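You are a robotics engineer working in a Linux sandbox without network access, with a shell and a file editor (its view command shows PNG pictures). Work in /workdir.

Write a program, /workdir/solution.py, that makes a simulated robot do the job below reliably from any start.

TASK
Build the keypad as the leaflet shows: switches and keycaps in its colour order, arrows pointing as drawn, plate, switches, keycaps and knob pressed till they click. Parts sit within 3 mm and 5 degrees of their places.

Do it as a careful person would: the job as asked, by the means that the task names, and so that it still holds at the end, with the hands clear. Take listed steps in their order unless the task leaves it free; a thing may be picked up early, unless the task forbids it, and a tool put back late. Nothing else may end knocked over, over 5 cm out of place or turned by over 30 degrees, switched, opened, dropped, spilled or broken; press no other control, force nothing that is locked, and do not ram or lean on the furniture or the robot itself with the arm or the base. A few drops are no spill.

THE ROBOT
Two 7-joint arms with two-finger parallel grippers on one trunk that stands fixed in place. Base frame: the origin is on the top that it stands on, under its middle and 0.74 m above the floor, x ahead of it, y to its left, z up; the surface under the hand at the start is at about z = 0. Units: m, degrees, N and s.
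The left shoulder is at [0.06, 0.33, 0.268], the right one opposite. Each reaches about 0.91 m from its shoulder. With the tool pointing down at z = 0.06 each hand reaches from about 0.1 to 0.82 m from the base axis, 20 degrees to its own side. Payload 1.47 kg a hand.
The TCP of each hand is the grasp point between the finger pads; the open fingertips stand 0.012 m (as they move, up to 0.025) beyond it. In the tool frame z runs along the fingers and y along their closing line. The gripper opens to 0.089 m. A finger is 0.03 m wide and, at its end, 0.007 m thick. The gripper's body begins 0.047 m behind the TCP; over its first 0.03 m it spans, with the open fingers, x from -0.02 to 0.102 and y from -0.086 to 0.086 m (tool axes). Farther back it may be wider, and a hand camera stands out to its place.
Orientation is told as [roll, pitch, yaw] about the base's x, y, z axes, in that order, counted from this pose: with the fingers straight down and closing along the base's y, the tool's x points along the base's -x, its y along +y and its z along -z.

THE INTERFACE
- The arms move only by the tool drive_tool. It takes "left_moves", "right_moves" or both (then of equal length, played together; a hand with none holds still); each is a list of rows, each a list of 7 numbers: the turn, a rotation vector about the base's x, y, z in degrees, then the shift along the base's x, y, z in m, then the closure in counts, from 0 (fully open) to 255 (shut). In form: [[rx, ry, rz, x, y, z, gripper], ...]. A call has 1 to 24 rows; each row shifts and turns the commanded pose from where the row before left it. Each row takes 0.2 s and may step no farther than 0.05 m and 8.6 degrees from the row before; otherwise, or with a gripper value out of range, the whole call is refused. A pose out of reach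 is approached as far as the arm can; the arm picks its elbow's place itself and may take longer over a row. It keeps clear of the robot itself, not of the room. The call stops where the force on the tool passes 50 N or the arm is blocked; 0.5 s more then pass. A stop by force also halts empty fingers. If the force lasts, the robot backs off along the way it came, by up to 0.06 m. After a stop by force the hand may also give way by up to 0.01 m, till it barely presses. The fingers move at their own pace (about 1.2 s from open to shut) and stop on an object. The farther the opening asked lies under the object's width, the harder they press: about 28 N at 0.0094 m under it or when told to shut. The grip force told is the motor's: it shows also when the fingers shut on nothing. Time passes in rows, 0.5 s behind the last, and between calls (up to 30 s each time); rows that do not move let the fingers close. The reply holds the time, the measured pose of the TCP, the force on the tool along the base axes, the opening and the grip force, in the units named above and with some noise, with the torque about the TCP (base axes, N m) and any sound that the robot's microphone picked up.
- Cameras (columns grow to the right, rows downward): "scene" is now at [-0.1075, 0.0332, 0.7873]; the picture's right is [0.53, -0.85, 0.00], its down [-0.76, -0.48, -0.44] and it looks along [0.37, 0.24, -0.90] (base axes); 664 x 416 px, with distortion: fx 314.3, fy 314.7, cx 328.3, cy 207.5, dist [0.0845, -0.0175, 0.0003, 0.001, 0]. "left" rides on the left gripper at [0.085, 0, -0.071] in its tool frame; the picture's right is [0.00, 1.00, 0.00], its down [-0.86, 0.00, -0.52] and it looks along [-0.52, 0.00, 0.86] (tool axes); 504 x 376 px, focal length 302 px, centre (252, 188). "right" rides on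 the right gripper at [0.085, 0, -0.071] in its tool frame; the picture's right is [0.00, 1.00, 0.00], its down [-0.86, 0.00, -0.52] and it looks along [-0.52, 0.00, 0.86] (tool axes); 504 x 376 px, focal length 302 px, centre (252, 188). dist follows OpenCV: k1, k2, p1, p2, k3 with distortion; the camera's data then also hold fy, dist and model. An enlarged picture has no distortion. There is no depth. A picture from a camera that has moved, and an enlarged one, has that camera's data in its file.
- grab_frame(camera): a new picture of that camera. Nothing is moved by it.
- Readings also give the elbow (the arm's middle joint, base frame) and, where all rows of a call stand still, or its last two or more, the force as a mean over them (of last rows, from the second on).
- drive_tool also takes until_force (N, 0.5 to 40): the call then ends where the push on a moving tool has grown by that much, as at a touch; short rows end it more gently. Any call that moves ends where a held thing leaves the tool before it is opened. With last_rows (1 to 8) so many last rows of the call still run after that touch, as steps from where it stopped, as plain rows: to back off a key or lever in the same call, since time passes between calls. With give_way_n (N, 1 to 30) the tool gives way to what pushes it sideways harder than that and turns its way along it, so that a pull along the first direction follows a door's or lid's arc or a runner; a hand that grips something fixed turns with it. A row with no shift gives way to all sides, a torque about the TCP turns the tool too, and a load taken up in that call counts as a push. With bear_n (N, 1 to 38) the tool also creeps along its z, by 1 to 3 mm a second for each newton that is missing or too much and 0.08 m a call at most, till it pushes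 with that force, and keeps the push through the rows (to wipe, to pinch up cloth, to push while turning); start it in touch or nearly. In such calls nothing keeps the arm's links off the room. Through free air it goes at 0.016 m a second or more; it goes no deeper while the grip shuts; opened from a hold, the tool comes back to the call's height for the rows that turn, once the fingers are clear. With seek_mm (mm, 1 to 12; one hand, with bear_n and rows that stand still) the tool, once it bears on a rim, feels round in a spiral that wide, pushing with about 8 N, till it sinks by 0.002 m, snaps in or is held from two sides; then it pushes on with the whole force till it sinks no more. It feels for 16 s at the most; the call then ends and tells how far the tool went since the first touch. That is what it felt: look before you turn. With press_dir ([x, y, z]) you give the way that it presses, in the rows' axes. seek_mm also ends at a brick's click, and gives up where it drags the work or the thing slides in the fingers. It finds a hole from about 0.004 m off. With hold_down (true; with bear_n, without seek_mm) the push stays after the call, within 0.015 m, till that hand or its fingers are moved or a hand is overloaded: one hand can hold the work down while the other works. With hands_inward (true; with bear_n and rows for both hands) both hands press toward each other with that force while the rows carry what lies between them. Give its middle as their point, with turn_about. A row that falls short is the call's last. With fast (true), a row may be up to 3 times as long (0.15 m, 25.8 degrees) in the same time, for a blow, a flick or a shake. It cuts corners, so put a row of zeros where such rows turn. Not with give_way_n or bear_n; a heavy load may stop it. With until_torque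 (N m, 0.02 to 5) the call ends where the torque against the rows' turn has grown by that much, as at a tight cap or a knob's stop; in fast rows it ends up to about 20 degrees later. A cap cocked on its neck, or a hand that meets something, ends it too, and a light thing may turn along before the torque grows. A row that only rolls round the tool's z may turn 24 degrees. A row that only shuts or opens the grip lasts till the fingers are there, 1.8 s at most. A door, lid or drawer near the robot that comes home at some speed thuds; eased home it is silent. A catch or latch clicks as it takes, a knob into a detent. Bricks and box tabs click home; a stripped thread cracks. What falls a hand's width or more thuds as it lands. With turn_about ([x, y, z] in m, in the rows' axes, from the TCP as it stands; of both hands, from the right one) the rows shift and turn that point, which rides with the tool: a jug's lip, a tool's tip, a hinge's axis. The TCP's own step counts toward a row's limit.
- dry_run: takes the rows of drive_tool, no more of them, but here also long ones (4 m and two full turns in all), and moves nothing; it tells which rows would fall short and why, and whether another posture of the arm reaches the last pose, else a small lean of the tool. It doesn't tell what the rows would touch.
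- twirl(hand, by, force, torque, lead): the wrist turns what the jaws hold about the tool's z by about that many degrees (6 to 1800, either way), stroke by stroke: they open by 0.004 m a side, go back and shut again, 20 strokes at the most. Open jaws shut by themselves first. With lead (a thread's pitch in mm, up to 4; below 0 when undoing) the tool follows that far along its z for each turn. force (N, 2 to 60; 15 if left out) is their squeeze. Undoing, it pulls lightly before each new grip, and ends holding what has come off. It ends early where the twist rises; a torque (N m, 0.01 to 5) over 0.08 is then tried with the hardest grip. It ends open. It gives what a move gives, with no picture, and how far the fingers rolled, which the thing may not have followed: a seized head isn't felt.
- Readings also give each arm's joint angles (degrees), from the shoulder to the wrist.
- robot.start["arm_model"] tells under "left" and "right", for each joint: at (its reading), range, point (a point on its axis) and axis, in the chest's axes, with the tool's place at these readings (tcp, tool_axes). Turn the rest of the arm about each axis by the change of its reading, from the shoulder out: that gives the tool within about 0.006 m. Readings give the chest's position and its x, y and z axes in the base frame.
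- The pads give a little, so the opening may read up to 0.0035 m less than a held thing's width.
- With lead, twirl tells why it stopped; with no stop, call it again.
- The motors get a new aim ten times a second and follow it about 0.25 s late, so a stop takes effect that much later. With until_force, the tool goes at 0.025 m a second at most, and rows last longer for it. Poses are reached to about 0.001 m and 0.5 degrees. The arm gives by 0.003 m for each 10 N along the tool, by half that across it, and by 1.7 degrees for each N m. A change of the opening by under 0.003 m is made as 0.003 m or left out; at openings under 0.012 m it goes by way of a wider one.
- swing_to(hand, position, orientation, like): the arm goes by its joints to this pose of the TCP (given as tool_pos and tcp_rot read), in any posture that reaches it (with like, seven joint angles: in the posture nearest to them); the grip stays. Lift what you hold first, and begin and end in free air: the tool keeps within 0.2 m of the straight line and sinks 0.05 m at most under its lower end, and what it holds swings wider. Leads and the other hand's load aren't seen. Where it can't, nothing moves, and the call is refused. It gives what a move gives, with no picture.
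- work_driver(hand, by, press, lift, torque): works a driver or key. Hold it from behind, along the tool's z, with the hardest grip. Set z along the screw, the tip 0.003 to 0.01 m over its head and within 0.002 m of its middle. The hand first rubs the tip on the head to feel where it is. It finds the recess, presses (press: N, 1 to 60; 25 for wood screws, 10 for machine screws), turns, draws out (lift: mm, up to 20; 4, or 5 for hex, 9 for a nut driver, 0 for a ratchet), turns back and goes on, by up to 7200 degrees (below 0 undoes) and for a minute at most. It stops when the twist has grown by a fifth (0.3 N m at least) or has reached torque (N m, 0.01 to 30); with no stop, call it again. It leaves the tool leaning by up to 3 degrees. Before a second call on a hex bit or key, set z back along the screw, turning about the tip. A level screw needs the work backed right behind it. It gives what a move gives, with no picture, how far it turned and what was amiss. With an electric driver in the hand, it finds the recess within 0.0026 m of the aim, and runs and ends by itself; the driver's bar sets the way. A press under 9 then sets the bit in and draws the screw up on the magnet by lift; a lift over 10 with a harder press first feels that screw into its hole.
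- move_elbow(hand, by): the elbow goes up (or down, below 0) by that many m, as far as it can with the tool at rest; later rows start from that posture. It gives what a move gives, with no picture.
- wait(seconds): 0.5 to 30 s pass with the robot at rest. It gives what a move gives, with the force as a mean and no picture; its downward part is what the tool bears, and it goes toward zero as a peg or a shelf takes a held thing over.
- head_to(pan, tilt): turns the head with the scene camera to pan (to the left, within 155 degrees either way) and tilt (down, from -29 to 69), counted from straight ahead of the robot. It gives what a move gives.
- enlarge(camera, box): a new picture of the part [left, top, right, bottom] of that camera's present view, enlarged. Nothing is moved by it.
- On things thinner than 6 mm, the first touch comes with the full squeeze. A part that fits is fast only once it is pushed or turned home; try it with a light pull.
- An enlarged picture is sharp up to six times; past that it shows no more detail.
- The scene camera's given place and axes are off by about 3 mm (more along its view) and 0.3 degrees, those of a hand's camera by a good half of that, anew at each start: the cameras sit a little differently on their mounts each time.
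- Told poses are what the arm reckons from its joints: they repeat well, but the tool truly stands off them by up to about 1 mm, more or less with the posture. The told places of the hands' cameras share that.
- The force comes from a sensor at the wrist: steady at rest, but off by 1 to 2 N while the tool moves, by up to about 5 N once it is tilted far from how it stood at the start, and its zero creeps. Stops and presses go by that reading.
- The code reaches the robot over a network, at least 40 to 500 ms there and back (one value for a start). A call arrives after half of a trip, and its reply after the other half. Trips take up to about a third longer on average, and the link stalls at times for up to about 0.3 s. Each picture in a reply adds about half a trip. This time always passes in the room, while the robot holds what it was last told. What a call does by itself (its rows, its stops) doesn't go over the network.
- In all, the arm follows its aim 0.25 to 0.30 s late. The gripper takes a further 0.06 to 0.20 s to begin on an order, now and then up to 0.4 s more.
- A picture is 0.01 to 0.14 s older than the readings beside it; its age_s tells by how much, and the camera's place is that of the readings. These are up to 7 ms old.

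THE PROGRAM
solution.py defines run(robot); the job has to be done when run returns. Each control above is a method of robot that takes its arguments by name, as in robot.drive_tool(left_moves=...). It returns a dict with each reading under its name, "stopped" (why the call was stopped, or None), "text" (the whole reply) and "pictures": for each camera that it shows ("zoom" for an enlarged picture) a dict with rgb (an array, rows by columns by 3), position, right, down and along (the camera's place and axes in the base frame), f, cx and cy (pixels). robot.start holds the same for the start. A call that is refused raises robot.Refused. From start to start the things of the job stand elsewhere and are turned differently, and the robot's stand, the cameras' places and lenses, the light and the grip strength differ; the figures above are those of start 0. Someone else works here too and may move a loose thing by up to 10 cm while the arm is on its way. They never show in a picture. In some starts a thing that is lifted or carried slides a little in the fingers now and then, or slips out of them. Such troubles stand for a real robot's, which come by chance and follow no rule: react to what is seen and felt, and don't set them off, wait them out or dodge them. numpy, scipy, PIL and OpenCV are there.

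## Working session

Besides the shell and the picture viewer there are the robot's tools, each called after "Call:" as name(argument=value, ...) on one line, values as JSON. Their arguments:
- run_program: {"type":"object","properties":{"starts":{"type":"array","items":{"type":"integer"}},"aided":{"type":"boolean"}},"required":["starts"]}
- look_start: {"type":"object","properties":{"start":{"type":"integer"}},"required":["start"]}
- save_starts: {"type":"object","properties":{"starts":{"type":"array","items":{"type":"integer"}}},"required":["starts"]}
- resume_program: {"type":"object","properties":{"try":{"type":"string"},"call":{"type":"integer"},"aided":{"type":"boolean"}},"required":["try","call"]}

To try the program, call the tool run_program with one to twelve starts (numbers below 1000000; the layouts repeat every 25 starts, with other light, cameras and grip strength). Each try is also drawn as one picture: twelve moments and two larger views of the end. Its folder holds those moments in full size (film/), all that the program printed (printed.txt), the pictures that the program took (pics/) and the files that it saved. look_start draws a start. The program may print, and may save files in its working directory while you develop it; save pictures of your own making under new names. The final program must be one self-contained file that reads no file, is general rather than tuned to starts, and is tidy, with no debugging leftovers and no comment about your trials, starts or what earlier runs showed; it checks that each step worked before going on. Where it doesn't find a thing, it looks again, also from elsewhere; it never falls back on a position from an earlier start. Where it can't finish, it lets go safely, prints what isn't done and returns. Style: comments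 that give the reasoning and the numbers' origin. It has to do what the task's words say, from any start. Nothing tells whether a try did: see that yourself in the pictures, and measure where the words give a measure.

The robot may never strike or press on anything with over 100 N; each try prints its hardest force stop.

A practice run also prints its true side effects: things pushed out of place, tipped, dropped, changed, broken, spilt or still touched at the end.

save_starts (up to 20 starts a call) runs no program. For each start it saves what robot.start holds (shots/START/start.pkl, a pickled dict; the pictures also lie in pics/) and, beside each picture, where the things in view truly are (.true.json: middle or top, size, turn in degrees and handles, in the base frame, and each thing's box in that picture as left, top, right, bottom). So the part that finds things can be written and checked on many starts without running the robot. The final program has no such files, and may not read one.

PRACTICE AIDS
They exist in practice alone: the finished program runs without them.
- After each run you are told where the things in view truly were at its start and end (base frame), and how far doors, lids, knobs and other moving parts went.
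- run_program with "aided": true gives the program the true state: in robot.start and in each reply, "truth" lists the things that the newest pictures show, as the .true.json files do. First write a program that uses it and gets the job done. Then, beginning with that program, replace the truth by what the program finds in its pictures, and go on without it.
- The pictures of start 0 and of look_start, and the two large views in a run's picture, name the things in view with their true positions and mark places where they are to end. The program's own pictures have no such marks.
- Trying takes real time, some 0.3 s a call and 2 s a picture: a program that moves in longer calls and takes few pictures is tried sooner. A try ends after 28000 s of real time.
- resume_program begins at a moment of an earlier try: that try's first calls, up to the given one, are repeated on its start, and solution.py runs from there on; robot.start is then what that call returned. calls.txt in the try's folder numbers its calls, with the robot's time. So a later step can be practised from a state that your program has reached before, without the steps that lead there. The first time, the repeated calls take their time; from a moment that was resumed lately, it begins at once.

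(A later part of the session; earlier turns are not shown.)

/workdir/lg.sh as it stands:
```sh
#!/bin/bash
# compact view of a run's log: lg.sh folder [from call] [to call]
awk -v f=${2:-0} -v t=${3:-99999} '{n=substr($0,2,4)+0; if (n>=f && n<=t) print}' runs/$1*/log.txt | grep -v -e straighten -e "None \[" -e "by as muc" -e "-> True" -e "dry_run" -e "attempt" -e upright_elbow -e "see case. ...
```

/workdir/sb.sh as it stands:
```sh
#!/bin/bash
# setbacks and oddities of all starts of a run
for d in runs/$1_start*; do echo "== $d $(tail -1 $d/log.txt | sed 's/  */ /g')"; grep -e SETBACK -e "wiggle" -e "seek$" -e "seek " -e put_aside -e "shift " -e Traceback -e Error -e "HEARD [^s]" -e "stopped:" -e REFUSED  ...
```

Call:
run_program(starts=[8,9,10,11,25,28])

```text
start 8: the program ran to its end; ended at 730 s after 482 calls; force stops 0; side effects: none; picture: runs/037_start8/film.png
truly, at the start (base frame, m): keypad case middle [0.359, 0.181, 0.01], turned -159.0 degrees; keypad board middle [0.238, 0.153, 0.01], turned -67.0 degrees; switch plate middle [0.328, 0.018, 0.017], turned -87.0 degrees; red key switch middle [0.185, -0.02, 0.008], turned 98.0 degrees; green keycap middle [0.122, 0.256, 0.006], turned -96.0 degrees; orange keycap middle [0.412, 0.304, 0.01], turned 21.0 degrees; purple keycap middle [0.2, 0.241, 0.006], turned -95.0 degrees; teal keycap middle [0.404, 0.375, 0.012], turned -106.0 degrees; volume knob middle [0.172, 0.06, 0.008], turned -92.0 degrees; leaflet middle [0.567, 0.134, 0.133], turned -90.0 degrees; plate holder middle [0.328, 0.018, 0.007], turned -87.0 degrees; switch holder middle [0.301, 0.375, 0.003], turned -93.0 degrees; phone case pack middle [0.798, -0.034, 0.248], turned -90.0 degrees; scrap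 tray middle [0.36, -0.19, 0.013], turned -90.0 degrees; earphone pack middle [0.787, -0.187, 0.248], turned -90.0 degrees; holder pack middle [0.8, -0.034, 0.488], turned -90.0 degrees
truly, at the end (base frame, m): keypad case middle [0.36, 0.181, 0.01], turned -159.0 degrees; keypad board middle [0.359, 0.181, 0.022], turned -159.0 degrees; switch plate middle [0.36, 0.181, 0.019], turned -159.0 degrees; red key switch middle [0.402, 0.197, 0.024], turned -69.0 degrees; yellow key switch middle [0.349, 0.176, 0.024], turned 21.0 degrees; green keycap middle [0.402, 0.197, 0.033], turned -160.0 degrees; purple keycap middle [0.366, 0.183, 0.033], turned -160.0 degrees; teal keycap middle [0.349, 0.176, 0.033], turned -159.0 degrees; volume knob middle [0.322, 0.167, 0.03], turned -55.0 degrees; plate holder middle [0.328, 0.018, 0.007], turned -87.0 degrees; leaflet middle [0.567, 0.134, 0.133], turned -90.0 degrees; switch holder middle [0.301, 0.375, 0.003], turned -93.0 degrees; clear dome middle [0.395, -0.503, 0.026], turned -90.0 degrees; camera parts holder middle [0.33, -0.545, 0.003], turned -90.0 degrees; scrap tray middle [0.36, -0.19, 0.013], turned -90.0 degrees; leaflet middle [0.599, -0.4, 0.133], turned -90.0 degrees

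start 9: the program ran to its end; ended at 804 s after 533 calls; force stops 0; side effects: none; picture: runs/037_start9/film.png
truly, at the start (base frame, m): keypad case middle [0.15, 0.261, 0.01], turned 89.0 degrees; keypad board middle [0.196, -0.148, 0.02], turned 28.0 degrees; switch plate middle [0.299, -0.101, 0.017], turned -97.0 degrees; red key switch middle [0.095, 0.099, 0.008], turned -120.0 degrees; blue key switch middle [0.268, 0.36, 0.008], turned -170.0 degrees; brown key switch middle [0.32, 0.264, 0.014], turned -65.0 degrees; yellow key switch middle [0.431, 0.077, 0.008], turned 64.0 degrees; green keycap middle [0.136, -0.052, 0.006], turned -161.0 degrees; orange keycap middle [0.373, 0.019, 0.006], turned 86.0 degrees; purple keycap middle [0.526, 0.352, 0.006], turned -40.0 degrees; teal keycap middle [0.382, 0.12, 0.006], turned -166.0 degrees; volume knob middle [0.14, 0.061, 0.008], turned 72.0 degrees; leaflet middle [0.596, 0.106, 0.133], turned -91.0 degrees; plate holder middle [0.299, -0.101, 0.007], turned -97.0 degrees; phone case pack middle [0.798, -0.134, 0.248], turned -90.0 degrees; switch holder middle [0.318, 0.239, 0.003], turned -91.0 degrees
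truly, at the end (base frame, m): keypad case middle [0.312, 0.07, 0.01], turned 91.0 degrees; keypad board middle [0.312, 0.07, 0.022], turned 91.0 degrees; switch plate middle [0.312, 0.07, 0.019], turned 91.0 degrees; red key switch middle [0.313, 0.025, 0.024], turned 1.0 degrees; blue key switch middle [0.312, 0.044, 0.024], turned 1.0 degrees; yellow key switch middle [0.312, 0.082, 0.024], turned -89.0 degrees; green keycap middle [0.313, 0.025, 0.033], turned 91.0 degrees; orange keycap middle [0.312, 0.044, 0.033], turned 91.0 degrees; purple keycap middle [0.312, 0.063, 0.033], turned 91.0 degrees; teal keycap middle [0.312, 0.082, 0.033], turned 91.0 degrees; volume knob middle [0.312, 0.11, 0.03], turned 87.0 degrees; switch holder middle [0.408, 0.233, 0.003], turned -60.0 degrees; plate holder middle [0.299, -0.101, 0.007], turned -97.0 degrees; leaflet middle [0.62, 0.107, 0.133], turned -97.0 degrees; clear dome middle [0.395, -0.603, 0.026], turned -90.0 degrees; camera parts holder middle [0.33, -0.645, 0.003], turned -90.0 degrees

start 10: the program ran to its end; ended at 898 s after 548 calls; force stops 0; side effects: none; picture: runs/037_start10/film.png
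truly, at the start (base frame, m): keypad case middle [0.403, 0.169, 0.01], turned 179.0 degrees; keypad board middle [0.137, 0.205, 0.01], turned 17.0 degrees; switch plate middle [0.302, -0.031, 0.017], turned -90.0 degrees; red key switch middle [0.274, 0.13, 0.008], turned 57.0 degrees; blue key switch middle [0.145, 0.056, 0.008], turned -15.0 degrees; brown key switch middle [0.426, 0.337, 0.014], turned -155.0 degrees; yellow key switch middle [0.292, 0.181, 0.008], turned -38.0 degrees; green keycap middle [0.464, 0.273, 0.006], turned -2.0 degrees; orange keycap middle [0.431, 0.105, 0.006], turned 71.0 degrees; purple keycap middle [0.195, 0.264, 0.006], turned 162.0 degrees; teal keycap middle [0.15, 0.295, 0.006], turned -134.0 degrees; volume knob middle [0.297, 0.225, 0.008], turned 51.0 degrees; leaflet middle [0.593, 0.115, 0.133], turned -92.0 degrees; plate holder middle [0.302, -0.031, 0.007], turned -90.0 degrees; phone case pack middle [0.798, -0.034, 0.248], turned -90.0 degrees; scrap tray middle [0.36, -0.19, 0.013], turned -90.0 degrees
truly, at the end (base frame, m): keypad case middle [0.391, 0.186, 0.01], turned 179.0 degrees; switch plate middle [0.391, 0.186, 0.019], turned 179.0 degrees; red key switch middle [0.436, 0.185, 0.024], turned 180.0 degrees; blue key switch middle [0.417, 0.185, 0.024], turned 88.0 degrees; yellow key switch middle [0.379, 0.186, 0.024], turned -1.0 degrees; orange keycap middle [0.417, 0.185, 0.033], turned 179.0 degrees; purple keycap middle [0.398, 0.185, 0.033], turned 179.0 degrees; teal keycap middle [0.379, 0.186, 0.033], turned 179.0 degrees; volume knob middle [0.351, 0.186, 0.03], turned -125.0 degrees; switch holder middle [0.32, 0.337, 0.003], turned -90.0 degrees; leaflet middle [0.593, 0.115,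 0.133], turned -92.0 degrees; plate holder middle [0.302, -0.031, 0.007], turned -90.0 degrees; clear dome middle [0.395, -0.503, 0.026], turned -90.0 degrees; camera parts holder middle [0.33, -0.545, 0.003], turned -90.0 degrees; leaflet middle [0.599, -0.4, 0.133], turned -90.0 degrees; scrap tray middle [0.36, -0.19, 0.013], turned -90.0 degrees

start 11: the program ran to its end; ended at 697 s after 485 calls; force stops 0; side effects: none; picture: runs/037_start11/film.png
truly, at the start (base frame, m): keypad case middle [0.323, 0.154, 0.01], turned -170.0 degrees; keypad board middle [0.195, 0.035, 0.013], turned -89.0 degrees; switch plate middle [0.321, -0.023, 0.017], turned -89.0 degrees; red key switch middle [0.47, 0.409, 0.008], turned -147.0 degrees; blue key switch middle [0.373, 0.247, 0.008], turned 162.0 degrees; brown key switch middle [0.228, 0.214, 0.008], turned 153.0 degrees; yellow key switch middle [0.139, 0.137, 0.008], turned 24.0 degrees; green keycap middle [0.2, 0.349, 0.009], turned 115.0 degrees; orange keycap middle [0.441, 0.163, 0.006], turned 76.0 degrees; purple keycap middle [0.161, 0.261, 0.006], turned -63.0 degrees; teal keycap middle [0.33, 0.305, 0.012], turned 28.0 degrees; volume knob middle [0.328, 0.233, 0.008], turned 93.0 degrees; leaflet middle [0.585, 0.099, 0.133], turned -89.0 degrees; switch holder middle [0.32, 0.337, 0.003], turned -90.0 degrees; plate holder middle [0.321, -0.023, 0.007], turned -89.0 degrees; scrap tray middle [0.36, -0.19, 0.013], turned -90.0 degrees
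truly, at the end (base frame, m): keypad case middle [0.324, 0.154, 0.01], turned -170.0 degrees; keypad board middle [0.324, 0.154, 0.022], turned -170.0 degrees; switch plate middle [0.324, 0.154, 0.019], turned -170.0 degrees; blue key switch middle [0.349, 0.158, 0.024], turned 100.0 degrees; brown key switch middle [0.331, 0.155, 0.024], turned 10.0 degrees; green keycap middle [0.368, 0.162, 0.033], turned -170.0 degrees; orange keycap middle [0.349, 0.158, 0.033], turned 10.0 degrees; purple keycap middle [0.331, 0.155, 0.033], turned -170.0 degrees; teal keycap middle [0.312, 0.152, 0.033], turned -171.0 degrees; volume knob middle [0.285, 0.147, 0.03], turned -126.0 degrees; plate holder middle [0.321, -0.023, 0.007], turned -89.0 degrees; switch holder middle [0.32, 0.337, 0.003], turned -90.0 degrees; leaflet middle [0.585, 0.099, 0.133], turned -89.0 degrees; clear dome middle [0.395, -0.503, 0.026], turned -90.0 degrees; camera parts holder middle [0.33, -0.545, 0.003], turned -90.0 degrees; scrap tray middle [0.36, -0.19, 0.013], turned -90.0 degrees

start 25: the program ran to its end; ended at 574 s after 380 calls; force stops 0; side effects: none; picture: runs/037_start25/film.png
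truly, at the start (base frame, m): keypad case middle [0.371, 0.168, 0.01], turned 180.0 degrees; keypad board middle [0.193, 0.045, 0.019], turned 38.0 degrees; switch plate middle [0.315, 0.027, 0.017], turned -92.0 degrees; red key switch middle [0.225, 0.275, 0.008], turned 83.0 degrees; blue key switch middle [0.149, 0.145, 0.008], turned 142.0 degrees; brown key switch middle [0.181, 0.222, 0.008], turned 28.0 degrees; yellow key switch middle [0.252, 0.2, 0.008], turned -101.0 degrees; green keycap middle [0.305, 0.419, 0.012], turned -76.0 degrees; orange keycap middle [0.29, 0.528, 0.006], turned 170.0 degrees; purple keycap middle [0.049, 0.205, 0.006], turned 142.0 degrees; teal keycap middle [0.253, 0.156, 0.006], turned -74.0 degrees; volume knob middle [0.36, 0.294, 0.008], turned -83.0 degrees; phone case pack middle [0.748, 0.016, 0.248], turned -90.0 degrees; earphone pack middle [0.738, -0.137, 0.248], turned -90.0 degrees; leaflet middle [0.555, 0.22, 0.133], turned -89.0 degrees; plate holder middle [0.315, 0.027, 0.007], turned -92.0 degrees
truly, at the end (base frame, m): keypad case middle [0.371, 0.168, 0.01], turned 180.0 degrees; keypad board middle [0.371, 0.168, 0.022], turned 180.0 degrees; switch plate middle [0.346, 0.333, 0.007], turned -10.0 degrees; red key switch middle [0.225, 0.275, 0.008], turned 83.0 degrees; blue key switch middle [0.149, 0.145, 0.008], turned 142.0 degrees; brown key switch middle [0.181, 0.222, 0.008], turned 28.0 degrees; yellow key switch middle [0.252, 0.2, 0.008], turned -101.0 degrees; green keycap middle [0.305, 0.419, 0.012], turned -76.0 degrees; orange keycap middle [0.29, 0.528, 0.006], turned 170.0 degrees; purple keycap middle [0.049, 0.205, 0.006], turned 142.0 degrees; teal keycap middle [0.253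, 0.156, 0.006], turned -74.0 degrees; volume knob middle [0.292, 0.242, 0.008], turned -92.0 degrees; switch holder middle [0.244, 0.406, 0.003], turned -82.0 degrees; leaflet middle [0.555, 0.22, 0.133], turned -89.0 degrees; clear dome middle [0.345, -0.453, 0.026], turned -90.0 degrees; camera parts holder middle [0.28, -0.495, 0.003], turned -90.0 degrees
Stopped because the fingers can't get at the plate. Not built in: plate, red switch, blue switch, brown switch, yellow switch, green keycap, orange keycap, purple keycap, teal keycap, knob

start 28: the program ran to its end; ended at 809 s after 519 calls; force stops 0; side effects: none; picture: runs/037_start28/film.png
truly, at the start (base frame, m): keypad case middle [0.268, 0.229, 0.01], turned -77.0 degrees; keypad board middle [0.38, 0.143, 0.014], turned 23.0 degrees; switch plate middle [0.27, 0.04, 0.017], turned -90.0 degrees; red key switch middle [0.168, 0.212, 0.008], turned -166.0 degrees; blue key switch middle [0.375, 0.363, 0.014], turned 176.0 degrees; brown key switch middle [0.073, 0.248, 0.008], turned 38.0 degrees; yellow key switch middle [0.119, 0.184, 0.008], turned 141.0 degrees; green keycap middle [0.394, 0.4, 0.008], turned 15.0 degrees; orange keycap middle [0.401, 0.282, 0.006], turned 88.0 degrees; volume knob middle [0.151, 0.258, 0.008], turned -22.0 degrees; phone case pack middle [0.748, 0.016, 0.248], turned -90.0 degrees; holder pack middle [0.75, 0.016, 0.488], turned -90.0 degrees; earphone pack middle [0.738, -0.137, 0.248], turned -90.0 degrees; card reader pack middle [0.745, 0.17, 0.488], turned -90.0 degrees; leaflet middle [0.551, 0.23, 0.133], turned -91.0 degrees; card reader pack middle [0.747, -0.137, 0.488], turned -90.0 degrees
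truly, at the end (base frame, m): keypad case middle [0.267, 0.229, 0.01], turned -80.0 degrees; keypad board middle [0.267, 0.228, 0.022], turned -80.0 degrees; switch plate middle [0.267, 0.229, 0.019], turned -80.0 degrees; red key switch middle [0.259, 0.273, 0.024], turned -170.0 degrees; green keycap middle [0.259, 0.273, 0.033], turned -80.0 degrees; orange keycap middle [0.262, 0.254, 0.033], turned 100.0 degrees; purple keycap middle [0.266, 0.235, 0.033], turned -80.0 degrees; teal keycap middle [0.269, 0.217, 0.033], turned -80.0 degrees; volume knob middle [0.274, 0.189, 0.03], turned 165.0 degrees; plate holder middle [0.27, 0.04, 0.007], turned -90.0 degrees; switch holder middle [0.272, 0.384, 0.003], turned -91.0 degrees; leaflet middle [0.551, 0.23, 0.133], turned -91.0 degrees; clear dome middle [0.345, -0.453, 0.026], turned -90.0 degrees; camera parts holder middle [0.28, -0.495, 0.003], turned -90.0 degrees; scrap tray middle [0.31, -0.14, 0.013], turned -90.0 degrees; leaflet middle [0.549, -0.35, 0.133], turned -90.0 degrees
```

```bash
cd /workdir && ./sb.sh 037 && wc -l src/*.py
```

```text
== runs/037_start10 [ 548 897] END real 853 pics 105
61 put_aside;67 shift case;76 put_aside;158 ! red switch has slid in the fingers;160 put_aside;185 wiggle 1.500;209 wiggle 1.500;226 ! fingers missed the brown switch;231 ! brown switch has moved;262 ! brown switch has slid in the fingers;264 put_aside;347 put_aside;428 put_aside;477 put_aside;
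== runs/037_start11 [ 485 696] END real 689 pics 89
62 put_aside;106 wiggle 0.400;142 ! red switch has slid in the fingers;144 put_aside;201 wiggle 1.500;269 wiggle 1.500;298 put_aside;379 put_aside;466 wiggle 1.500;
== runs/037_start25 [ 380 574] END real 646 pics 109
84  the held thing left the tool; the comman [0.3575, 0.1148, 0.0809] ;84 ! arm was stopped on its way;127 ! case has moved;211 put_aside;242  the held thing left the tool; the comma [0.3581, 0.1433, 0.0837] ;242 ! arm was stopped on its way;273 put_aside;295 ! case has moved;301  the held thing left the tool; the comman [0.327, 0.3108, 0.2626] ;301 ! arm was stopped on its way;364 shift plate;372 ! knob has moved;376 shift plate;379 ! fingers can't get at the plate;
== runs/037_start28 [ 519 809] END real 811 pics 93
69 wiggle 0.400;70 seek;94 wiggle 0.400;95 seek;124 put_aside;146 wiggle 1.500;212 put_aside;234 wiggle 1.500;263 put_aside;311 put_aside;429 put_aside;475 put_aside;498 wiggle 1.500;
== runs/037_start8 [ 482 730] END real 705 pics 85
124 wiggle 1.500;160 wiggle 1.500;209 ! brown switch isn't in its place;223 put_aside;290 put_aside;374 put_aside;
== runs/037_start9 [ 533 804] END real 811 pics 102
40 shift case;53 put_aside;112 wiggle 0.400;113 seek;183 wiggle 1.500;195 ! brown switch has moved;226 ! brown switch has slid in the fingers;228 put_aside;248 ! brown switch has slid in the fingers;250 put_aside;270 ! brown switch has slid in the fingers;272 put_aside;455 put_aside;512 wiggle 1.500;
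   11 src/a_head.py
  216 src/b_geom.py
   90 src/c_parts.py
   70 src/d_fit.py
  218 src/e_hand.py
  208 src/f_sight.py
  162 src/g_room.py
  659 src/h_job.py
 1634 total
```

```bash
cd /workdir && ./lg.sh 037_start25 | cut -c1-220 | head -200
```

```text
3 survey [2]
20 see board (195.5,44.9,6.3 y37.7 t9.7) q=0.88 OK
21 see plate (315.6,26.8,14.4 y-92.2 t0.6) q=0.97 OK
24 see case (371.1,168.2,-0.4 y0.1 t0.4) q=0.89 OK
25 see red switch (226.6,274.8,2.2 y-7.1 t0.2) q=0.82 OK
26 see blue switch (151.0,145.0,1.4 y52.2 t0.2) q=0.94 OK
27 see brown switch (183.1,222.1,1.8 y28.2 t0.5) q=0.86 OK
28 see yellow switch (253.1,200.1,1.9 y-11.0 t0.9) q=0.84 OK
29 see purple keycap (50.0,204.2,-0.3 y141.6 t0.3) q=0.88 OK
30 see teal keycap (254.6,155.9,0.8 y-73.7 t0.0) q=0.87 OK
31 see knob (362.6,294.0,1.6 y4.6 t7.1) q=0.89 OK
35 see green keycap (304.0,420.3,6.7 y-76.1 t2.3) q=0.80 OK
36 see orange keycap (289.5,528.2,0.6 y79.7 t0.5) q=0.83 OK
36 orient
41 see case (370.9,168.3,0.3 y0.1 t0.2) q=0.89 OK
46 see case (370.2,168.4,0.2 y-0.1 t0.1) q=0.88 OK
47 -> None (370.2,168.2,-0.0 y179.9 t0.0)
47 take board [2]
51 see board (195.1,45.3,8.2 y37.5 t9.8) q=0.89 OK
53 grasp G(fine=True askew=0 c=0.0 (32.0,0.0,29.8 y0.0 t180.0)) world (215.4,65.3,42.5 y139.7 t170.2)
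55 gripped 9.0
56 insert
61 psf (0.1,0.1,10.5 y0.2 t0.2) [ 0. -0.1 -0.1]
62 in hand board q=0.77 deg [-1. 0.3 0.1] mm [-0.59 -0.2 -1.93] freez=-2.82 op=9.0
62 keypad moved [-0.48 0.22] -0.02
64 psf (-0.1,-0.2,0.2 y0.3 t0.2) [0. 0.1 0.3]
64 psf (-0.1,-0.2,0.2 y0.3 t0.2) [0. 0.1 0.3]
64 psf (-0.1,-0.2,0.2 y0.3 t0.2) [0. 0.1 0.3]
70 seated True board (0.3,0.1,-0.0 y-0.5 t0.1) q=0.90
73 take plate [12]
77 see plate (315.0,26.4,14.0 y-92.3 t0.2) q=0.94 OK
79 grasp G(fine=True askew=0 c=0.0 (0.0,0.0,21.1 y0.0 t180.0)) world (315.0,26.4,35.1 y0.0 t180.0)
81 gripped 49.9
82 insert
84  the held thing left the tool; the comman [0.3575, 0.1148, 0.0809] [0.0, 0.2, -0.3]
84 SETBACK the arm was stopped on its way
86 survey [1]
103 see plate (370.1,169.2,11.4 y0.3 t1.7) q=0.57 NO 
107 see plate (280.6,451.2,14.7 y-172.9 t18.4) q=0.35 NO 
108 see plate (325.0,415.1,21.2 y-81.5 t0.3) q=0.35 NO 
109 see plate (229.5,444.8,10.7 y-173.0 t18.6) q=0.29 NO 
112 see plate (289.7,-145.3,2.5 y90.8 t1.1) q=0.35 NO 
115 see plate (353.1,98.1,15.3 y-136.1 t1.5) q=0.95 OK
115 take plate [12]
119 see plate (352.6,97.2,15.1 y-136.3 t1.3) q=0.93 OK
121 grasp G(fine=True askew=0 c=0.0 (0.0,0.0,21.1 y0.0 t180.0)) world (352.5,97.1,36.2 y0.0 t180.0)
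123 gripped 49.9
124 insert
127 see case (369.2,168.2,-0.2 y180.0 t0.0) q=0.66 NO 
127 SETBACK the case has moved
129 gripped 49.9
129 survey [1]
144 see red switch (360.3,-112.2,5.9 y179.8 t12.7) q=0.43 NO 
147 see case (165.4,393.3,4.8 y98.4 t0.4) q=0.25 NO 
149 see green keycap (384.3,163.1,9.4 y-14.1 t38.8) q=0.46 NO 
153 see case (-9.9,-22.0,6.6 y90.0 t0.3) q=0.23 NO 
154 see red switch (261.2,-108.8,6.7 y90.0 t26.2) q=0.40 NO 
155 see green keycap (205.7,-173.6,10.6 y154.0 t175.3) q=0.53 NO 
163 see case (309.3,-132.3,-10.4 y-0.1 t3.2) q=0.17 NO 
164 see red switch (357.9,-203.3,16.1 y170.1 t115.9) q=0.40 NO 
174 see case (1.5,18.4,6.9 y-90.2 t1.0) q=0.17 NO 
175 see red switch (279.3,-188.7,28.4 y104.3 t154.7) q=0.44 NO 
178 see green keycap (424.0,166.9,-0.0 y124.1 t1.1) q=0.59 NO 
186 see case (319.9,-185.4,1.8 y0.3 t3.4) q=0.25 NO 
187 see case (-59.8,1.1,-5.1 y-179.7 t0.6) q=0.36 NO 
197 see case (371.1,169.0,-0.9 y-180.0 t0.4) q=0.87 OK
200 see green keycap (204.3,-175.8,7.3 y174.1 t172.2) q=0.47 NO 
203 see green keycap (345.8,169.6,11.4 y-76.3 t141.0) q=0.47 NO 
207 see green keycap (413.1,167.1,6.6 y3.4 t57.6) q=0.44 NO 
211 see green keycap (323.8,170.4,6.9 y92.7 t124.5) q=0.51 NO 
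211 put_aside
212 in hand plate q=0.76 deg [0.1 5.2 0.1] mm [-0.45 0.02 -3.37] freez=-4.26 op=49.9
217 -> False 
220 orient
225 see case (370.0,168.3,0.3 y-179.9 t0.1) q=0.86 OK
230 see case (370.3,168.6,0.0 y-180.0 t0.1) q=0.85 OK
231 -> None (370.3,168.6,0.0 y-180.0 t0.0)
231 take plate [12]
235 see plate (139.1,-29.0,-0.2 y-120.5 t0.4) q=0.94 OK
237 grasp G(fine=True askew=0 c=2.1 (0.0,0.0,23.9 y0.0 t180.0)) world (139.0,-29.1,23.9 y0.0 t180.0)
239 gripped 49.9
240 insert
242  the held thing left the tool; the comma [0.3581, 0.1433, 0.0837] [0.1, 0.2, -0.1]
242 SETBACK the arm was stopped on its way
244 survey [1]
261 see plate (370.3,169.4,11.1 y0.4 t2.0) q=0.61 NO 
264 see plate (327.3,90.6,8.4 y-160.0 t9.3) q=0.87 OK
264 take plate [12]
268 see plate (326.3,90.3,8.6 y-160.1 t9.7) q=0.94 OK
270 grasp G(fine=False askew=0 c=9.9 (-17.7,-0.0,23.5 y180.0 t176.4)) world (343.4,100.2,30.0 y-159.8 t171.0)
272 gripped 49.9
273 put_aside
274 in hand plate q=0.91 deg [ 0.1 -0.3 -0.2] mm [-0.24 -0.07 1.53] freez=1.46 op=49.9
279 -> False 
282 take plate [12]
286 see plate (137.9,59.4,-0.1 y-99.9 t0.2) q=0.95 OK
287 see blue switch (149.4,143.5,0.5 y52.1 t0.2) q=0.86 OK
289 grasp G(fine=True askew=0 c=2.1 (0.0,0.0,23.9 y0.0 t180.0)) world (137.9,59.3,23.9 y0.0 t180.0)
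291 gripped 49.9
292 insert
295 see case (370.4,167.9,-0.1 y-179.9 t0.0) q=0.63 NO 
295 SETBACK the case has moved
297 gripped 49.9
297 survey [1]
301  the held thing left the tool; the comman [0.327, 0.3108, 0.2626] [0.4, 0.1, -0.2]
301 SETBACK the arm was stopped on its way
302 survey [2]
318 see case (371.6,168.7,0.1 y-179.9 t0.1) q=0.87 OK
319 see plate (370.6,169.1,11.8 y0.5 t2.1) q=0.61 NO 
323 see plate (239.7,450.0,-3.0 y-168.9 t24.4) q=0.28 NO 
327 see plate (279.2,-140.4,6.7 y90.2 t0.6) q=0.33 NO 
330 see plate (285.6,452.9,12.7 y7.3 t17.9) q=0.31 NO 
331 see plate (165.1,393.4,14.1 y98.5 t0.2) q=0.33 NO 
332 see plate (196.5,439.9,9.0 y-171.5 t0.2) q=0.25 NO 
345 see plate (370.5,169.1,11.5 y0.5 t2.2) q=0.64 NO 
349 see plate (344.7,334.5,4.4 y-10.1 t4.6) q=0.94 OK
349 orient
353 see case (370.3,168.5,0.1 y180.0 t0.1) q=0.88 OK
359 see case (370.9,168.5,0.4 y-180.0 t0.1) q=0.83 OK
360 -> None (370.9,168.8,0.0 y-180.0 t0.0)
360 take plate [12]
363 see plate (345.4,333.3,4.4 y-10.1 t5.5) q=0.87 OK
364 see knob (357.3,288.6,1.1 y16.8 t2.2) q=0.76 OK
364 grasp None world
364 -> False 
364 shift plate
364 take plate
367 see plate (345.4,333.2,4.3 y-10.2 t5.5) q=0.88 OK
368 see knob (357.4,288.3,1.1 y28.0 t2.2) q=0.77 OK
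368 grasp None world
368 -> False 
368 take knob
372 SETBACK the knob has moved
373 take plate [12]
376 see plate (345.6,333.2,4.5 y-10.2 t5.6) q=0.88 OK
376 grasp None world
376 -> False 
376 shift plate
376 take plate
379 see plate (345.5,333.3,4.3 y-10.2 t5.6) q=0.88 OK
379 grasp None world
379 -> False 
379 SETBACK the fingers can't get at the plate
380 END real 646 pics 109
```

```bash
cd /workdir && cat src/a_head.py src/b_geom.py src/c_parts.py src/d_fit.py
```

```text
import math
import re
from collections import namedtuple
from itertools import chain, islice, product, tee, zip_longest

import cv2
import numpy as np
from scipy import ndimage
from scipy.spatial.transform import Rotation

MM = 0.001


# ---------------------------------------------------------------------------
# Rigid poses (4 x 4 matrices) and pictures
# ---------------------------------------------------------------------------

def pose(position=(0, 0, 0), rotation=None):
    T = np.eye(4)
    T[:3, 3] = position
    if rotation is not None:
        T[:3, :3] = rotation
    return T


def turn(vector):
    """Rotation matrix of a rotation vector in degrees."""
    return cv2.Rodrigues(np.radians(np.asarray(vector, float)))[0]


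def flat(x, y, z, yaw):
    return pose((x, y, z), turn((0, 0, yaw)))


def inverse(T):
    return pose(-T[:3, :3].T @ T[:3, 3], T[:3, :3].T)


def apply(T, points):
    return np.asarray(points, float) @ T[:3, :3].T + T[:3, 3]


def yaw_of(T):
    return math.degrees(math.atan2(T[1, 0] - T[0, 1], T[0, 0] + T[1, 1]))


def tilt_of(T):
    """Angle between the z axis of T and the vertical, up or down."""
    return math.degrees(math.acos(min(1.0, abs(T[2, 2]))))


def rotation_between(A, B):
    """Rotation vector (degrees, outer frame) that takes the axes of A to those of B."""
    return Rotation.from_matrix(B[:3, :3] @ A[:3, :3].T).as_rotvec(degrees=True)


def is_near(A, B, millimetres, degrees, any_yaw=False):
    angles = rotation_between(A, B)[:2 if any_yaw else 3]
    return np.linalg.norm(A[:3, 3] - B[:3, 3]) < millimetres * MM and np.linalg.norm(angles) < degrees


def wrap(angle, period=360.0):
    return (angle + period / 2) % period - period / 2


def camera_pose(picture):
    axes = np.array([picture["right"], picture["down"], picture["along"]], float).T
    u, _, vt = np.linalg.svd(axes)
    return pose(picture["position"], u @ vt)


class View:
    """A picture without distortion and the pose of its camera."""

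    def __init__(self, picture, camera=None):
        self.rgb = np.ascontiguousarray(picture["rgb"])
        self.T = camera_pose(picture) if camera is None else camera
        self.eye = self.T[:3, 3]
        self.f = float(picture["f"])
        # The principal point is told from the picture's corner, array indices count from a pixel's middle.
        self.centre = np.array([picture["cx"], picture["cy"]], float) - 0.5
        self.size = np.array(self.rgb.shape[1::-1])
        self.blockers = []
        self._smooth = {}

    def project(self, points):
        d = (np.asarray(points, float) - self.eye) @ self.T[:3, :3]
        return d[..., :2] / np.maximum(d[..., 2:], 1e-4) * self.f + self.centre

    def rays(self, pixels):
        xy = (np.asarray(pixels, float) - self.centre) / self.f
        return np.concatenate([xy, np.ones_like(xy[..., :1])], -1) @ self.T[:3, :3].T

    def on_plane(self, pixels, z):
        d = self.rays(pixels)
        return self.eye + d * (z - self.eye[2]) / np.minimum(d[..., 2:], -1e-4)

    def scale(self, point):
        """Pixels per metre at a point."""
        return self.f / max(1e-3, (np.asarray(point) - self.eye) @ self.T[:3, 2])

    def inside(self, pixels, margin=0):
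        return np.all((pixels >= margin) & (pixels <= self.size - 1 - margin), -1)

    def reduced(self, factor):
        """The same view with a whole number of pixels merged into one."""
        width, height = self.size // factor
        rgb = cv2.resize(self.rgb[:height * factor, :width * factor], (width, height), interpolation=cv2.INTER_AREA)
        cx, cy = (self.centre + 0.5) / factor
        view = View(dict(rgb=rgb, f=self.f / factor, cx=cx, cy=cy), self.T)
        view.blockers = self.blockers
        return view

    def colours(self, points):
        """The colours at which points (rows x columns x 3) appear, and which of them are in plain sight."""
        pixels = self.project(points).astype(np.float32)
        clear = np.ones(self.rgb.shape[:2], np.uint8)
        for solid, _ in self.blockers:
            cv2.fillConvexPoly(clear, cv2.convexHull(self.project(solid.corners).astype(np.int32)), 0)
        clear = cv2.erode(clear, np.ones((5, 5), np.uint8))
        return cv2.remap(self.smooth(0.7), pixels, None, cv2.INTER_LINEAR), cv2.remap(clear, pixels, None, cv2.INTER_NEAREST) > 0

    def smooth(self, sigma):
        if sigma not in self._smooth:
            self._smooth[sigma] = cv2.GaussianBlur(self.rgb.astype(np.float32), (0, 0), sigma)
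        return self._smooth[sigma]


# ---------------------------------------------------------------------------
# Shapes: convex solids that hide things, and edges that are looked for
# ---------------------------------------------------------------------------

def rect(width, depth, z, x=0.0, y=0.0):
    """Corners (anticlockwise, m) of a level rectangle given in mm."""
    return np.array([[x + i * width / 2, y + j * depth / 2, z] for i, j in ((1, -1), (1, 1), (-1, 1), (-1, -1))]) * MM


def ring(diameter, z, x=0.0, y=0.0, sides=24):
    a = np.arange(sides) * 2 * np.pi / sides
    return np.stack([x + diameter / 2 * np.cos(a), y + diameter / 2 * np.sin(a), np.full(sides, z)], 1) * MM


class Solid:
    """The convex body between two like polygons."""

    def __init__(self, low, high):
        self.low, self.high = low, high
        self.corners = np.vstack([low, high])
        sides = np.cross(np.roll(low, -1, 0) - low, high - low)
        top = np.cross(high[1] - high[0], high[2] - high[1])
        normals = np.vstack([sides, top, -top])
        self.normals = normals / np.linalg.norm(normals, axis=1, keepdims=True)
        self.offsets = np.sum(self.normals * np.vstack([low, high[0], low[0]]), 1)

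    def moved(self, T):
        return Solid(apply(T, self.low), apply(T, self.high))

    def hides(self, eye, points, margin=0.0):
        """Which points lie behind the solid, grown by margin, as seen from eye."""
        room = self.offsets + margin - self.normals @ eye
        speed = (points - eye) @ self.normals.T
        t = room / np.where(np.abs(speed) < 1e-12, 1e-12, speed)
        enter = np.where(speed < 0, t, -np.inf).max(1)
        leave = np.where(speed >= 0, t, np.inf).min(1)
        return (enter < leave) & (enter < 1) & (leave > 0)


class Shape:
    """A part as solids and edges. An edge with a side is expected brighter (+1) or darker (-1) on its left."""

    def __init__(self):
        self.solids, self.rounds, self.edges = [], [], []

    def line(self, a, b, weight=1.0, side=0):
        self.edges.append(np.r_[a, b, weight, side])
        return self

    def loop(self, corners, weight=1.0, side=0):
        for a, b in zip(corners, np.roll(corners, -1, 0)):
            self.line(a, b, weight, side)
        return self

    def body(self, low, high, foot=1.0, top=1.0, upright=1.0):
        """Add a solid; the three weights tell how far its lower, upper and upright edges are trusted."""
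        solid = Solid(low, high)
        self.solids.append(solid)
        if foot:
            self.loop(low, foot)
        if top:
            self.loop(high, top)
        if upright and len(low) > 8:
            self.rounds.append((solid, upright))
        elif upright:
            for a, b in zip(low, high):
                self.line(a, b, upright)
        return self

    def add(self, other, T, weight=1.0):
        """Mount another shape at pose T; with weight 0 it only hides things."""
        self.solids += [s.moved(T) for s in other.solids]
        if weight:
            self.rounds += [(s.moved(T), w * weight) for s, w in other.rounds]
            self.edges += [np.r_[apply(T, e[:3]), apply(T, e[3:6]), e[6] * weight, e[7]] for e in other.edges]
        return self

    def corners(self):
        return np.vstack([s.corners for s in self.solids])

    def samples(self, eye, spacing):
        """Points on the edges that can be seen from eye, with their directions, weights and sides."""
        edges = list(self.edges)
        for solid, weight in self.rounds:
            front = solid.normals[:-2] @ eye > solid.offsets[:-2]
            edges += [np.r_[solid.low[i], solid.high[i], weight, 0] for i in np.flatnonzero(front != np.roll(front, 1))]
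        edges = np.array(edges)
        along = edges[:, 3:6] - edges[:, :3]
        length = np.linalg.norm(along, axis=1)
        count = np.maximum(1, np.round(length / spacing)).astype(int)
        index = np.repeat(np.arange(len(edges)), count)
        share = (np.arange(len(index)) - np.repeat(np.cumsum(count) - count, count) + 0.5) / count[index]
        points = edges[index, :3] + along[index] * share[:, None]
        seen = np.ones(len(points), bool)
        for solid in self.solids:
            seen &= ~solid.hides(eye, points, -0.02 * MM)
        index = index[seen]
        weight = edges[index, 6] * np.minimum(1, length[index] / count[index] / spacing)
        return points[seen], along[index] / length[index, None], weight, edges[index, 7]


# ---------------------------------------------------------------------------
# The parts of the kit. Sizes are in mm as measured in close views; each part's
# origin is the middle of its underside, and x runs along the row to the knob.
# ---------------------------------------------------------------------------

KEY_X = (-45.0, -26.0, -7.0, 12.0)
KNOB_X = 40.0
PIN_X = 60.5
CASE_TOP = 15.0


def case_shape():
    shape = Shape().body(rect(132.2, 50, 1.2), rect(132.2, 50, 10.4), foot=0.5, top=0.3, upright=0.3)
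    shape.body(rect(129.6, 49.7, 10.4), rect(129.6, 49.7, CASE_TOP), foot=0, upright=0.3)
    shape.loop(rect(113.4, 33.5, CASE_TOP), 1, -1)
    for x in (-PIN_X, PIN_X):
        shape.body(ring(3.9, CASE_TOP, x), ring(3.9, 18.6, x), top=0)
        shape.body(ring(3.9, 18.6, x), ring(1.9, 20.3, x), foot=0)
    return shape


def board_shape():
    shape = Shape().body(rect(110, 30, 0), rect(110, 30, 1.6), foot=0.5, upright=0)
    for x in KEY_X:
        shape.body(rect(10.8, 5.7, 1.6, x), rect(10.8, 5.7, 3.5, x), upright=0)
    shape.body(rect(12, 12, 1.6, KNOB_X), rect(12, 12, 3.5, KNOB_X), foot=0, upright=0)
    shape.body(ring(9, 3.5, KNOB_X), ring(9, 10, KNOB_X))
    shape.body(ring(6, 10, KNOB_X), ring(6, 19, KNOB_X))
    return shape.body(ring(6, 19, KNOB_X), ring(2.7, 20.5, KNOB_X), foot=0)


def plate_shape():
    shape = Shape().body(rect(130, 50.1, 0), rect(130, 50.1, 5), foot=0.5)
    for x in KEY_X:
        shape.loop(rect(14.07, 14.07, 5, x), 1, -1)
    for x, diameter in ((KNOB_X, 10.2), (-PIN_X, 4.3), (PIN_X, 4.3)):
        shape.loop(ring(diameter, 5, x), 1, -1)
    return shape


def switch_shape():
    shape = Shape().body(rect(12.2, 12.2, 0), rect(13.8, 13.8, 1.2), foot=0.5, top=0, upright=0)
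    shape.body(rect(13.8, 13.8, 1.2), rect(13.8, 13.8, 5), top=0)
    shape.body(rect(15.5, 15.5, 5), rect(15.5, 15.5, 6), top=0)
    shape.body(rect(14.5, 14.5, 6), rect(13.8, 13.8, 11.55), foot=0)
    shape.body(rect(4.04, 4.04, 11.55), rect(4.04, 4.04, 14.1), top=0.3)
    return shape.body(rect(4.04, 4.04, 14.1), rect(2.65, 2.65, 15.1), foot=0)


def cap_shape(arrow):
    """A keycap with a white arrow at that angle from its x axis, or with a white square if arrow is None."""
    shape = Shape().body(rect(17.95, 17.95, 0), rect(18.15, 18.15, 3.4), top=0.5)
    shape.body(rect(18.15, 18.15, 3.4), rect(14.8, 14.8, 11), foot=0)
    shape.loop(rect(6.4, 6.4, 0), 1, 1)  # the socket, seen from below
    if arrow is None:
        return shape.loop(rect(6.4, 6.4, 11.25), 1.5, 1)
    triangle = np.array([[3.74, 0, 11.25], [-3.68, 4.32, 11.25], [-3.68, -4.32, 11.25]]) * MM
    return shape.loop(triangle @ turn((0, 0, arrow)).T, 1.5, 1)


def knob_shape():
    """A twelve-sided skirt, with flats across x and y, under a round top."""
    shape = Shape().body(*(ring(20, z, sides=12) @ turn((0, 0, 15)).T for z in (0, 10)), top=0)
    shape.loop(ring(7, 0), 2)  # the bore, seen from below
    shape.body(ring(19.3, 10), ring(19.3, 14.7), foot=0, top=0)
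    return shape.body(ring(19.3, 14.7), ring(18.8, 15.1), foot=0.3, upright=0)


class Part:
    """A piece of the kit. It looks the same after a turn by symmetry degrees; T is its pose once it has been seen."""

    def __init__(self, name, kind, colour, shape, symmetry, x=0.0):
        self.name, self.kind, self.colour, self.shape, self.symmetry, self.x = name, kind, colour, shape, symmetry, x
        self.size = np.ptp(shape.corners(), axis=0)
        self.middle = np.array([0, 0, self.size[2] / 2])
        self.small = self.size[0] < 0.03
        self.T = None


def kit():
    """The parts in the order of the leaflet's steps; colours and arrows are listed from the label's end to the knob's."""
    parts = [Part("case", "case", "slate", case_shape(), 180), Part("board", "board", "board", board_shape(), 360),
             Part("plate", "plate", "white", plate_shape(), 360)]
    for x, colour in zip(KEY_X, ("red", "blue", "brown", "yellow")):
        parts.append(Part(colour + " switch", "switch", colour, switch_shape(), 90, x))
    for x, colour, arrow in zip(KEY_X, ("green", "orange", "purple", "teal"), (0, None, -90, 90)):
        parts.append(Part(colour + " keycap", "cap", colour, cap_shape(arrow), 90 if arrow is None else 360, x))
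    return parts + [Part("knob", "knob", "gold", knob_shape(), 30, KNOB_X)]


# ---------------------------------------------------------------------------
# Fitting a shape to the edges in a picture
# ---------------------------------------------------------------------------

def find_edges(view, shape, T, reach, spacing):
    """For points on the shape's visible edges: the nearest clear colour step across them, within reach pixels."""
    scale = view.scale(T[:3, 3])
    points, along, weight, side = shape.samples(apply(inverse(T), view.eye), spacing / scale)
    points, along = apply(T, points), along @ T[:3, :3].T
    pixels = view.project(points)
    keep = view.inside(pixels, 3)
    for solid, margin in view.blockers:
        keep &= ~solid.hides(view.eye, points, margin)
    points, along, weight, side, pixels = points[keep], along[keep], weight[keep], side[keep], pixels[keep]
    if len(points) < 8:
        return None
    tangent = view.project(points + along * 1e-4) - pixels
    tangent /= np.linalg.norm(tangent, axis=1, keepdims=True) + 1e-12
    normal = np.stack([tangent[:, 1], -tangent[:, 0]], 1)
    # Profiles across the edge, averaged along it against the grain.
    across = np.arange(-reach - 2, reach + 3, dtype=np.float32)
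    image = view.smooth(1.0 if reach <= 6 else 1.6)
    profile = 0
    for shift in (-0.3 * spacing, 0, 0.3 * spacing):
        grid = ((pixels + shift * tangent)[:, None] + across[None, :, None] * normal[:, None]).astype(np.float32)
        profile = profile + cv2.remap(image, grid, None, cv2.INTER_LINEAR, borderMode=cv2.BORDER_REPLICATE) / 3
    slope = (profile[:, 2:] - profile[:, :-2]) / 2
    # Relative to the square root of the brightness, so that edges within dark parts count as well.
    strength = np.linalg.norm(slope, axis=2)
    strength[side[:, None] * slope.sum(2) < 0] = 0
    contrast = strength / np.sqrt(profile[:, 1:-1].mean(2) + 10)
    middle = strength[:, 1:-1]
    peak = (middle >= strength[:, :-2]) & (middle > strength[:, 2:])
    merit = peak * np.tanh(contrast[:, 1:-1] / 0.45) * np.exp(-0.5 * (across[2:-2] / (0.8 * reach)) ** 2)
    best = merit.argmax(1)
    row = np.arange(len(best))
    a, b, c = (strength[row, best + k] for k in range(3))
    offset = best - reach + 0.5 * (a - c) / np.minimum(a - 2 * b + c, -1e-6) * peak[row, best]
    trust = peak[row, best] * np.clip(contrast[row, best + 1] / 0.25 - 0.3, 0, 1)
    return points, pixels, normal, offset, weight, trust


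def fit(view, shape, T, firm, reaches=(12, 8, 5, 3, 3), prior=None):
    """Move pose T till the shape's edges lie on the picture's.

    firm holds six tolerances (mm along its x, y, z, degrees about them) that tie the result to the prior
    (T itself if left out). Returns the pose and the share of the edges that were found in their places.
    """
    prior = T if prior is None else prior
    axes = np.kron(np.eye(2), prior[:3, :3])
    spring = axes @ np.diag(np.r_[np.multiply(firm[:3], MM), np.radians(firm[3:])] ** -2) @ axes.T
    for reach in reaches:
        found = find_edges(view, shape, T, reach, 7)
        if found is None:
            return T, 0.0
        points, pixels, normal, offset, weight, trust = found
        d = (points - view.eye) @ view.T[:3, :3]
        gradient = np.c_[normal, -np.sum(normal * d[:, :2], 1) / d[:, 2]] * (view.f / d[:, 2:]) @ view.T[:3, :3].T
        J = np.c_[gradient, np.cross(points - T[:3, 3], gradient)]
        drift = np.r_[prior[:3, 3] - T[:3, 3], np.radians(rotation_between(T, prior))]
        step = np.zeros(6)
        for width in (reach, 0.6 * reach, 0.4 * reach, 0.3 * reach):
            # Neighbouring points share their errors, so each counts as if it were 1.5 pixels uncertain.
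            w = weight * trust / (1 + ((offset - J @ step) / width) ** 2) ** 2 / 1.5 ** 2
            step = np.linalg.solve(J.T @ (J * w[:, None]) + spring, J.T @ (w * offset) + spring @ drift)
        T = pose(T[:3, 3] + step[:3], turn(np.degrees(step[3:])) @ T[:3, :3])
    hit = trust * np.exp(-0.5 * ((offset - J @ step) / 1.2) ** 2)
    return T, float(np.sum(weight * hit) / np.sum(weight))
```

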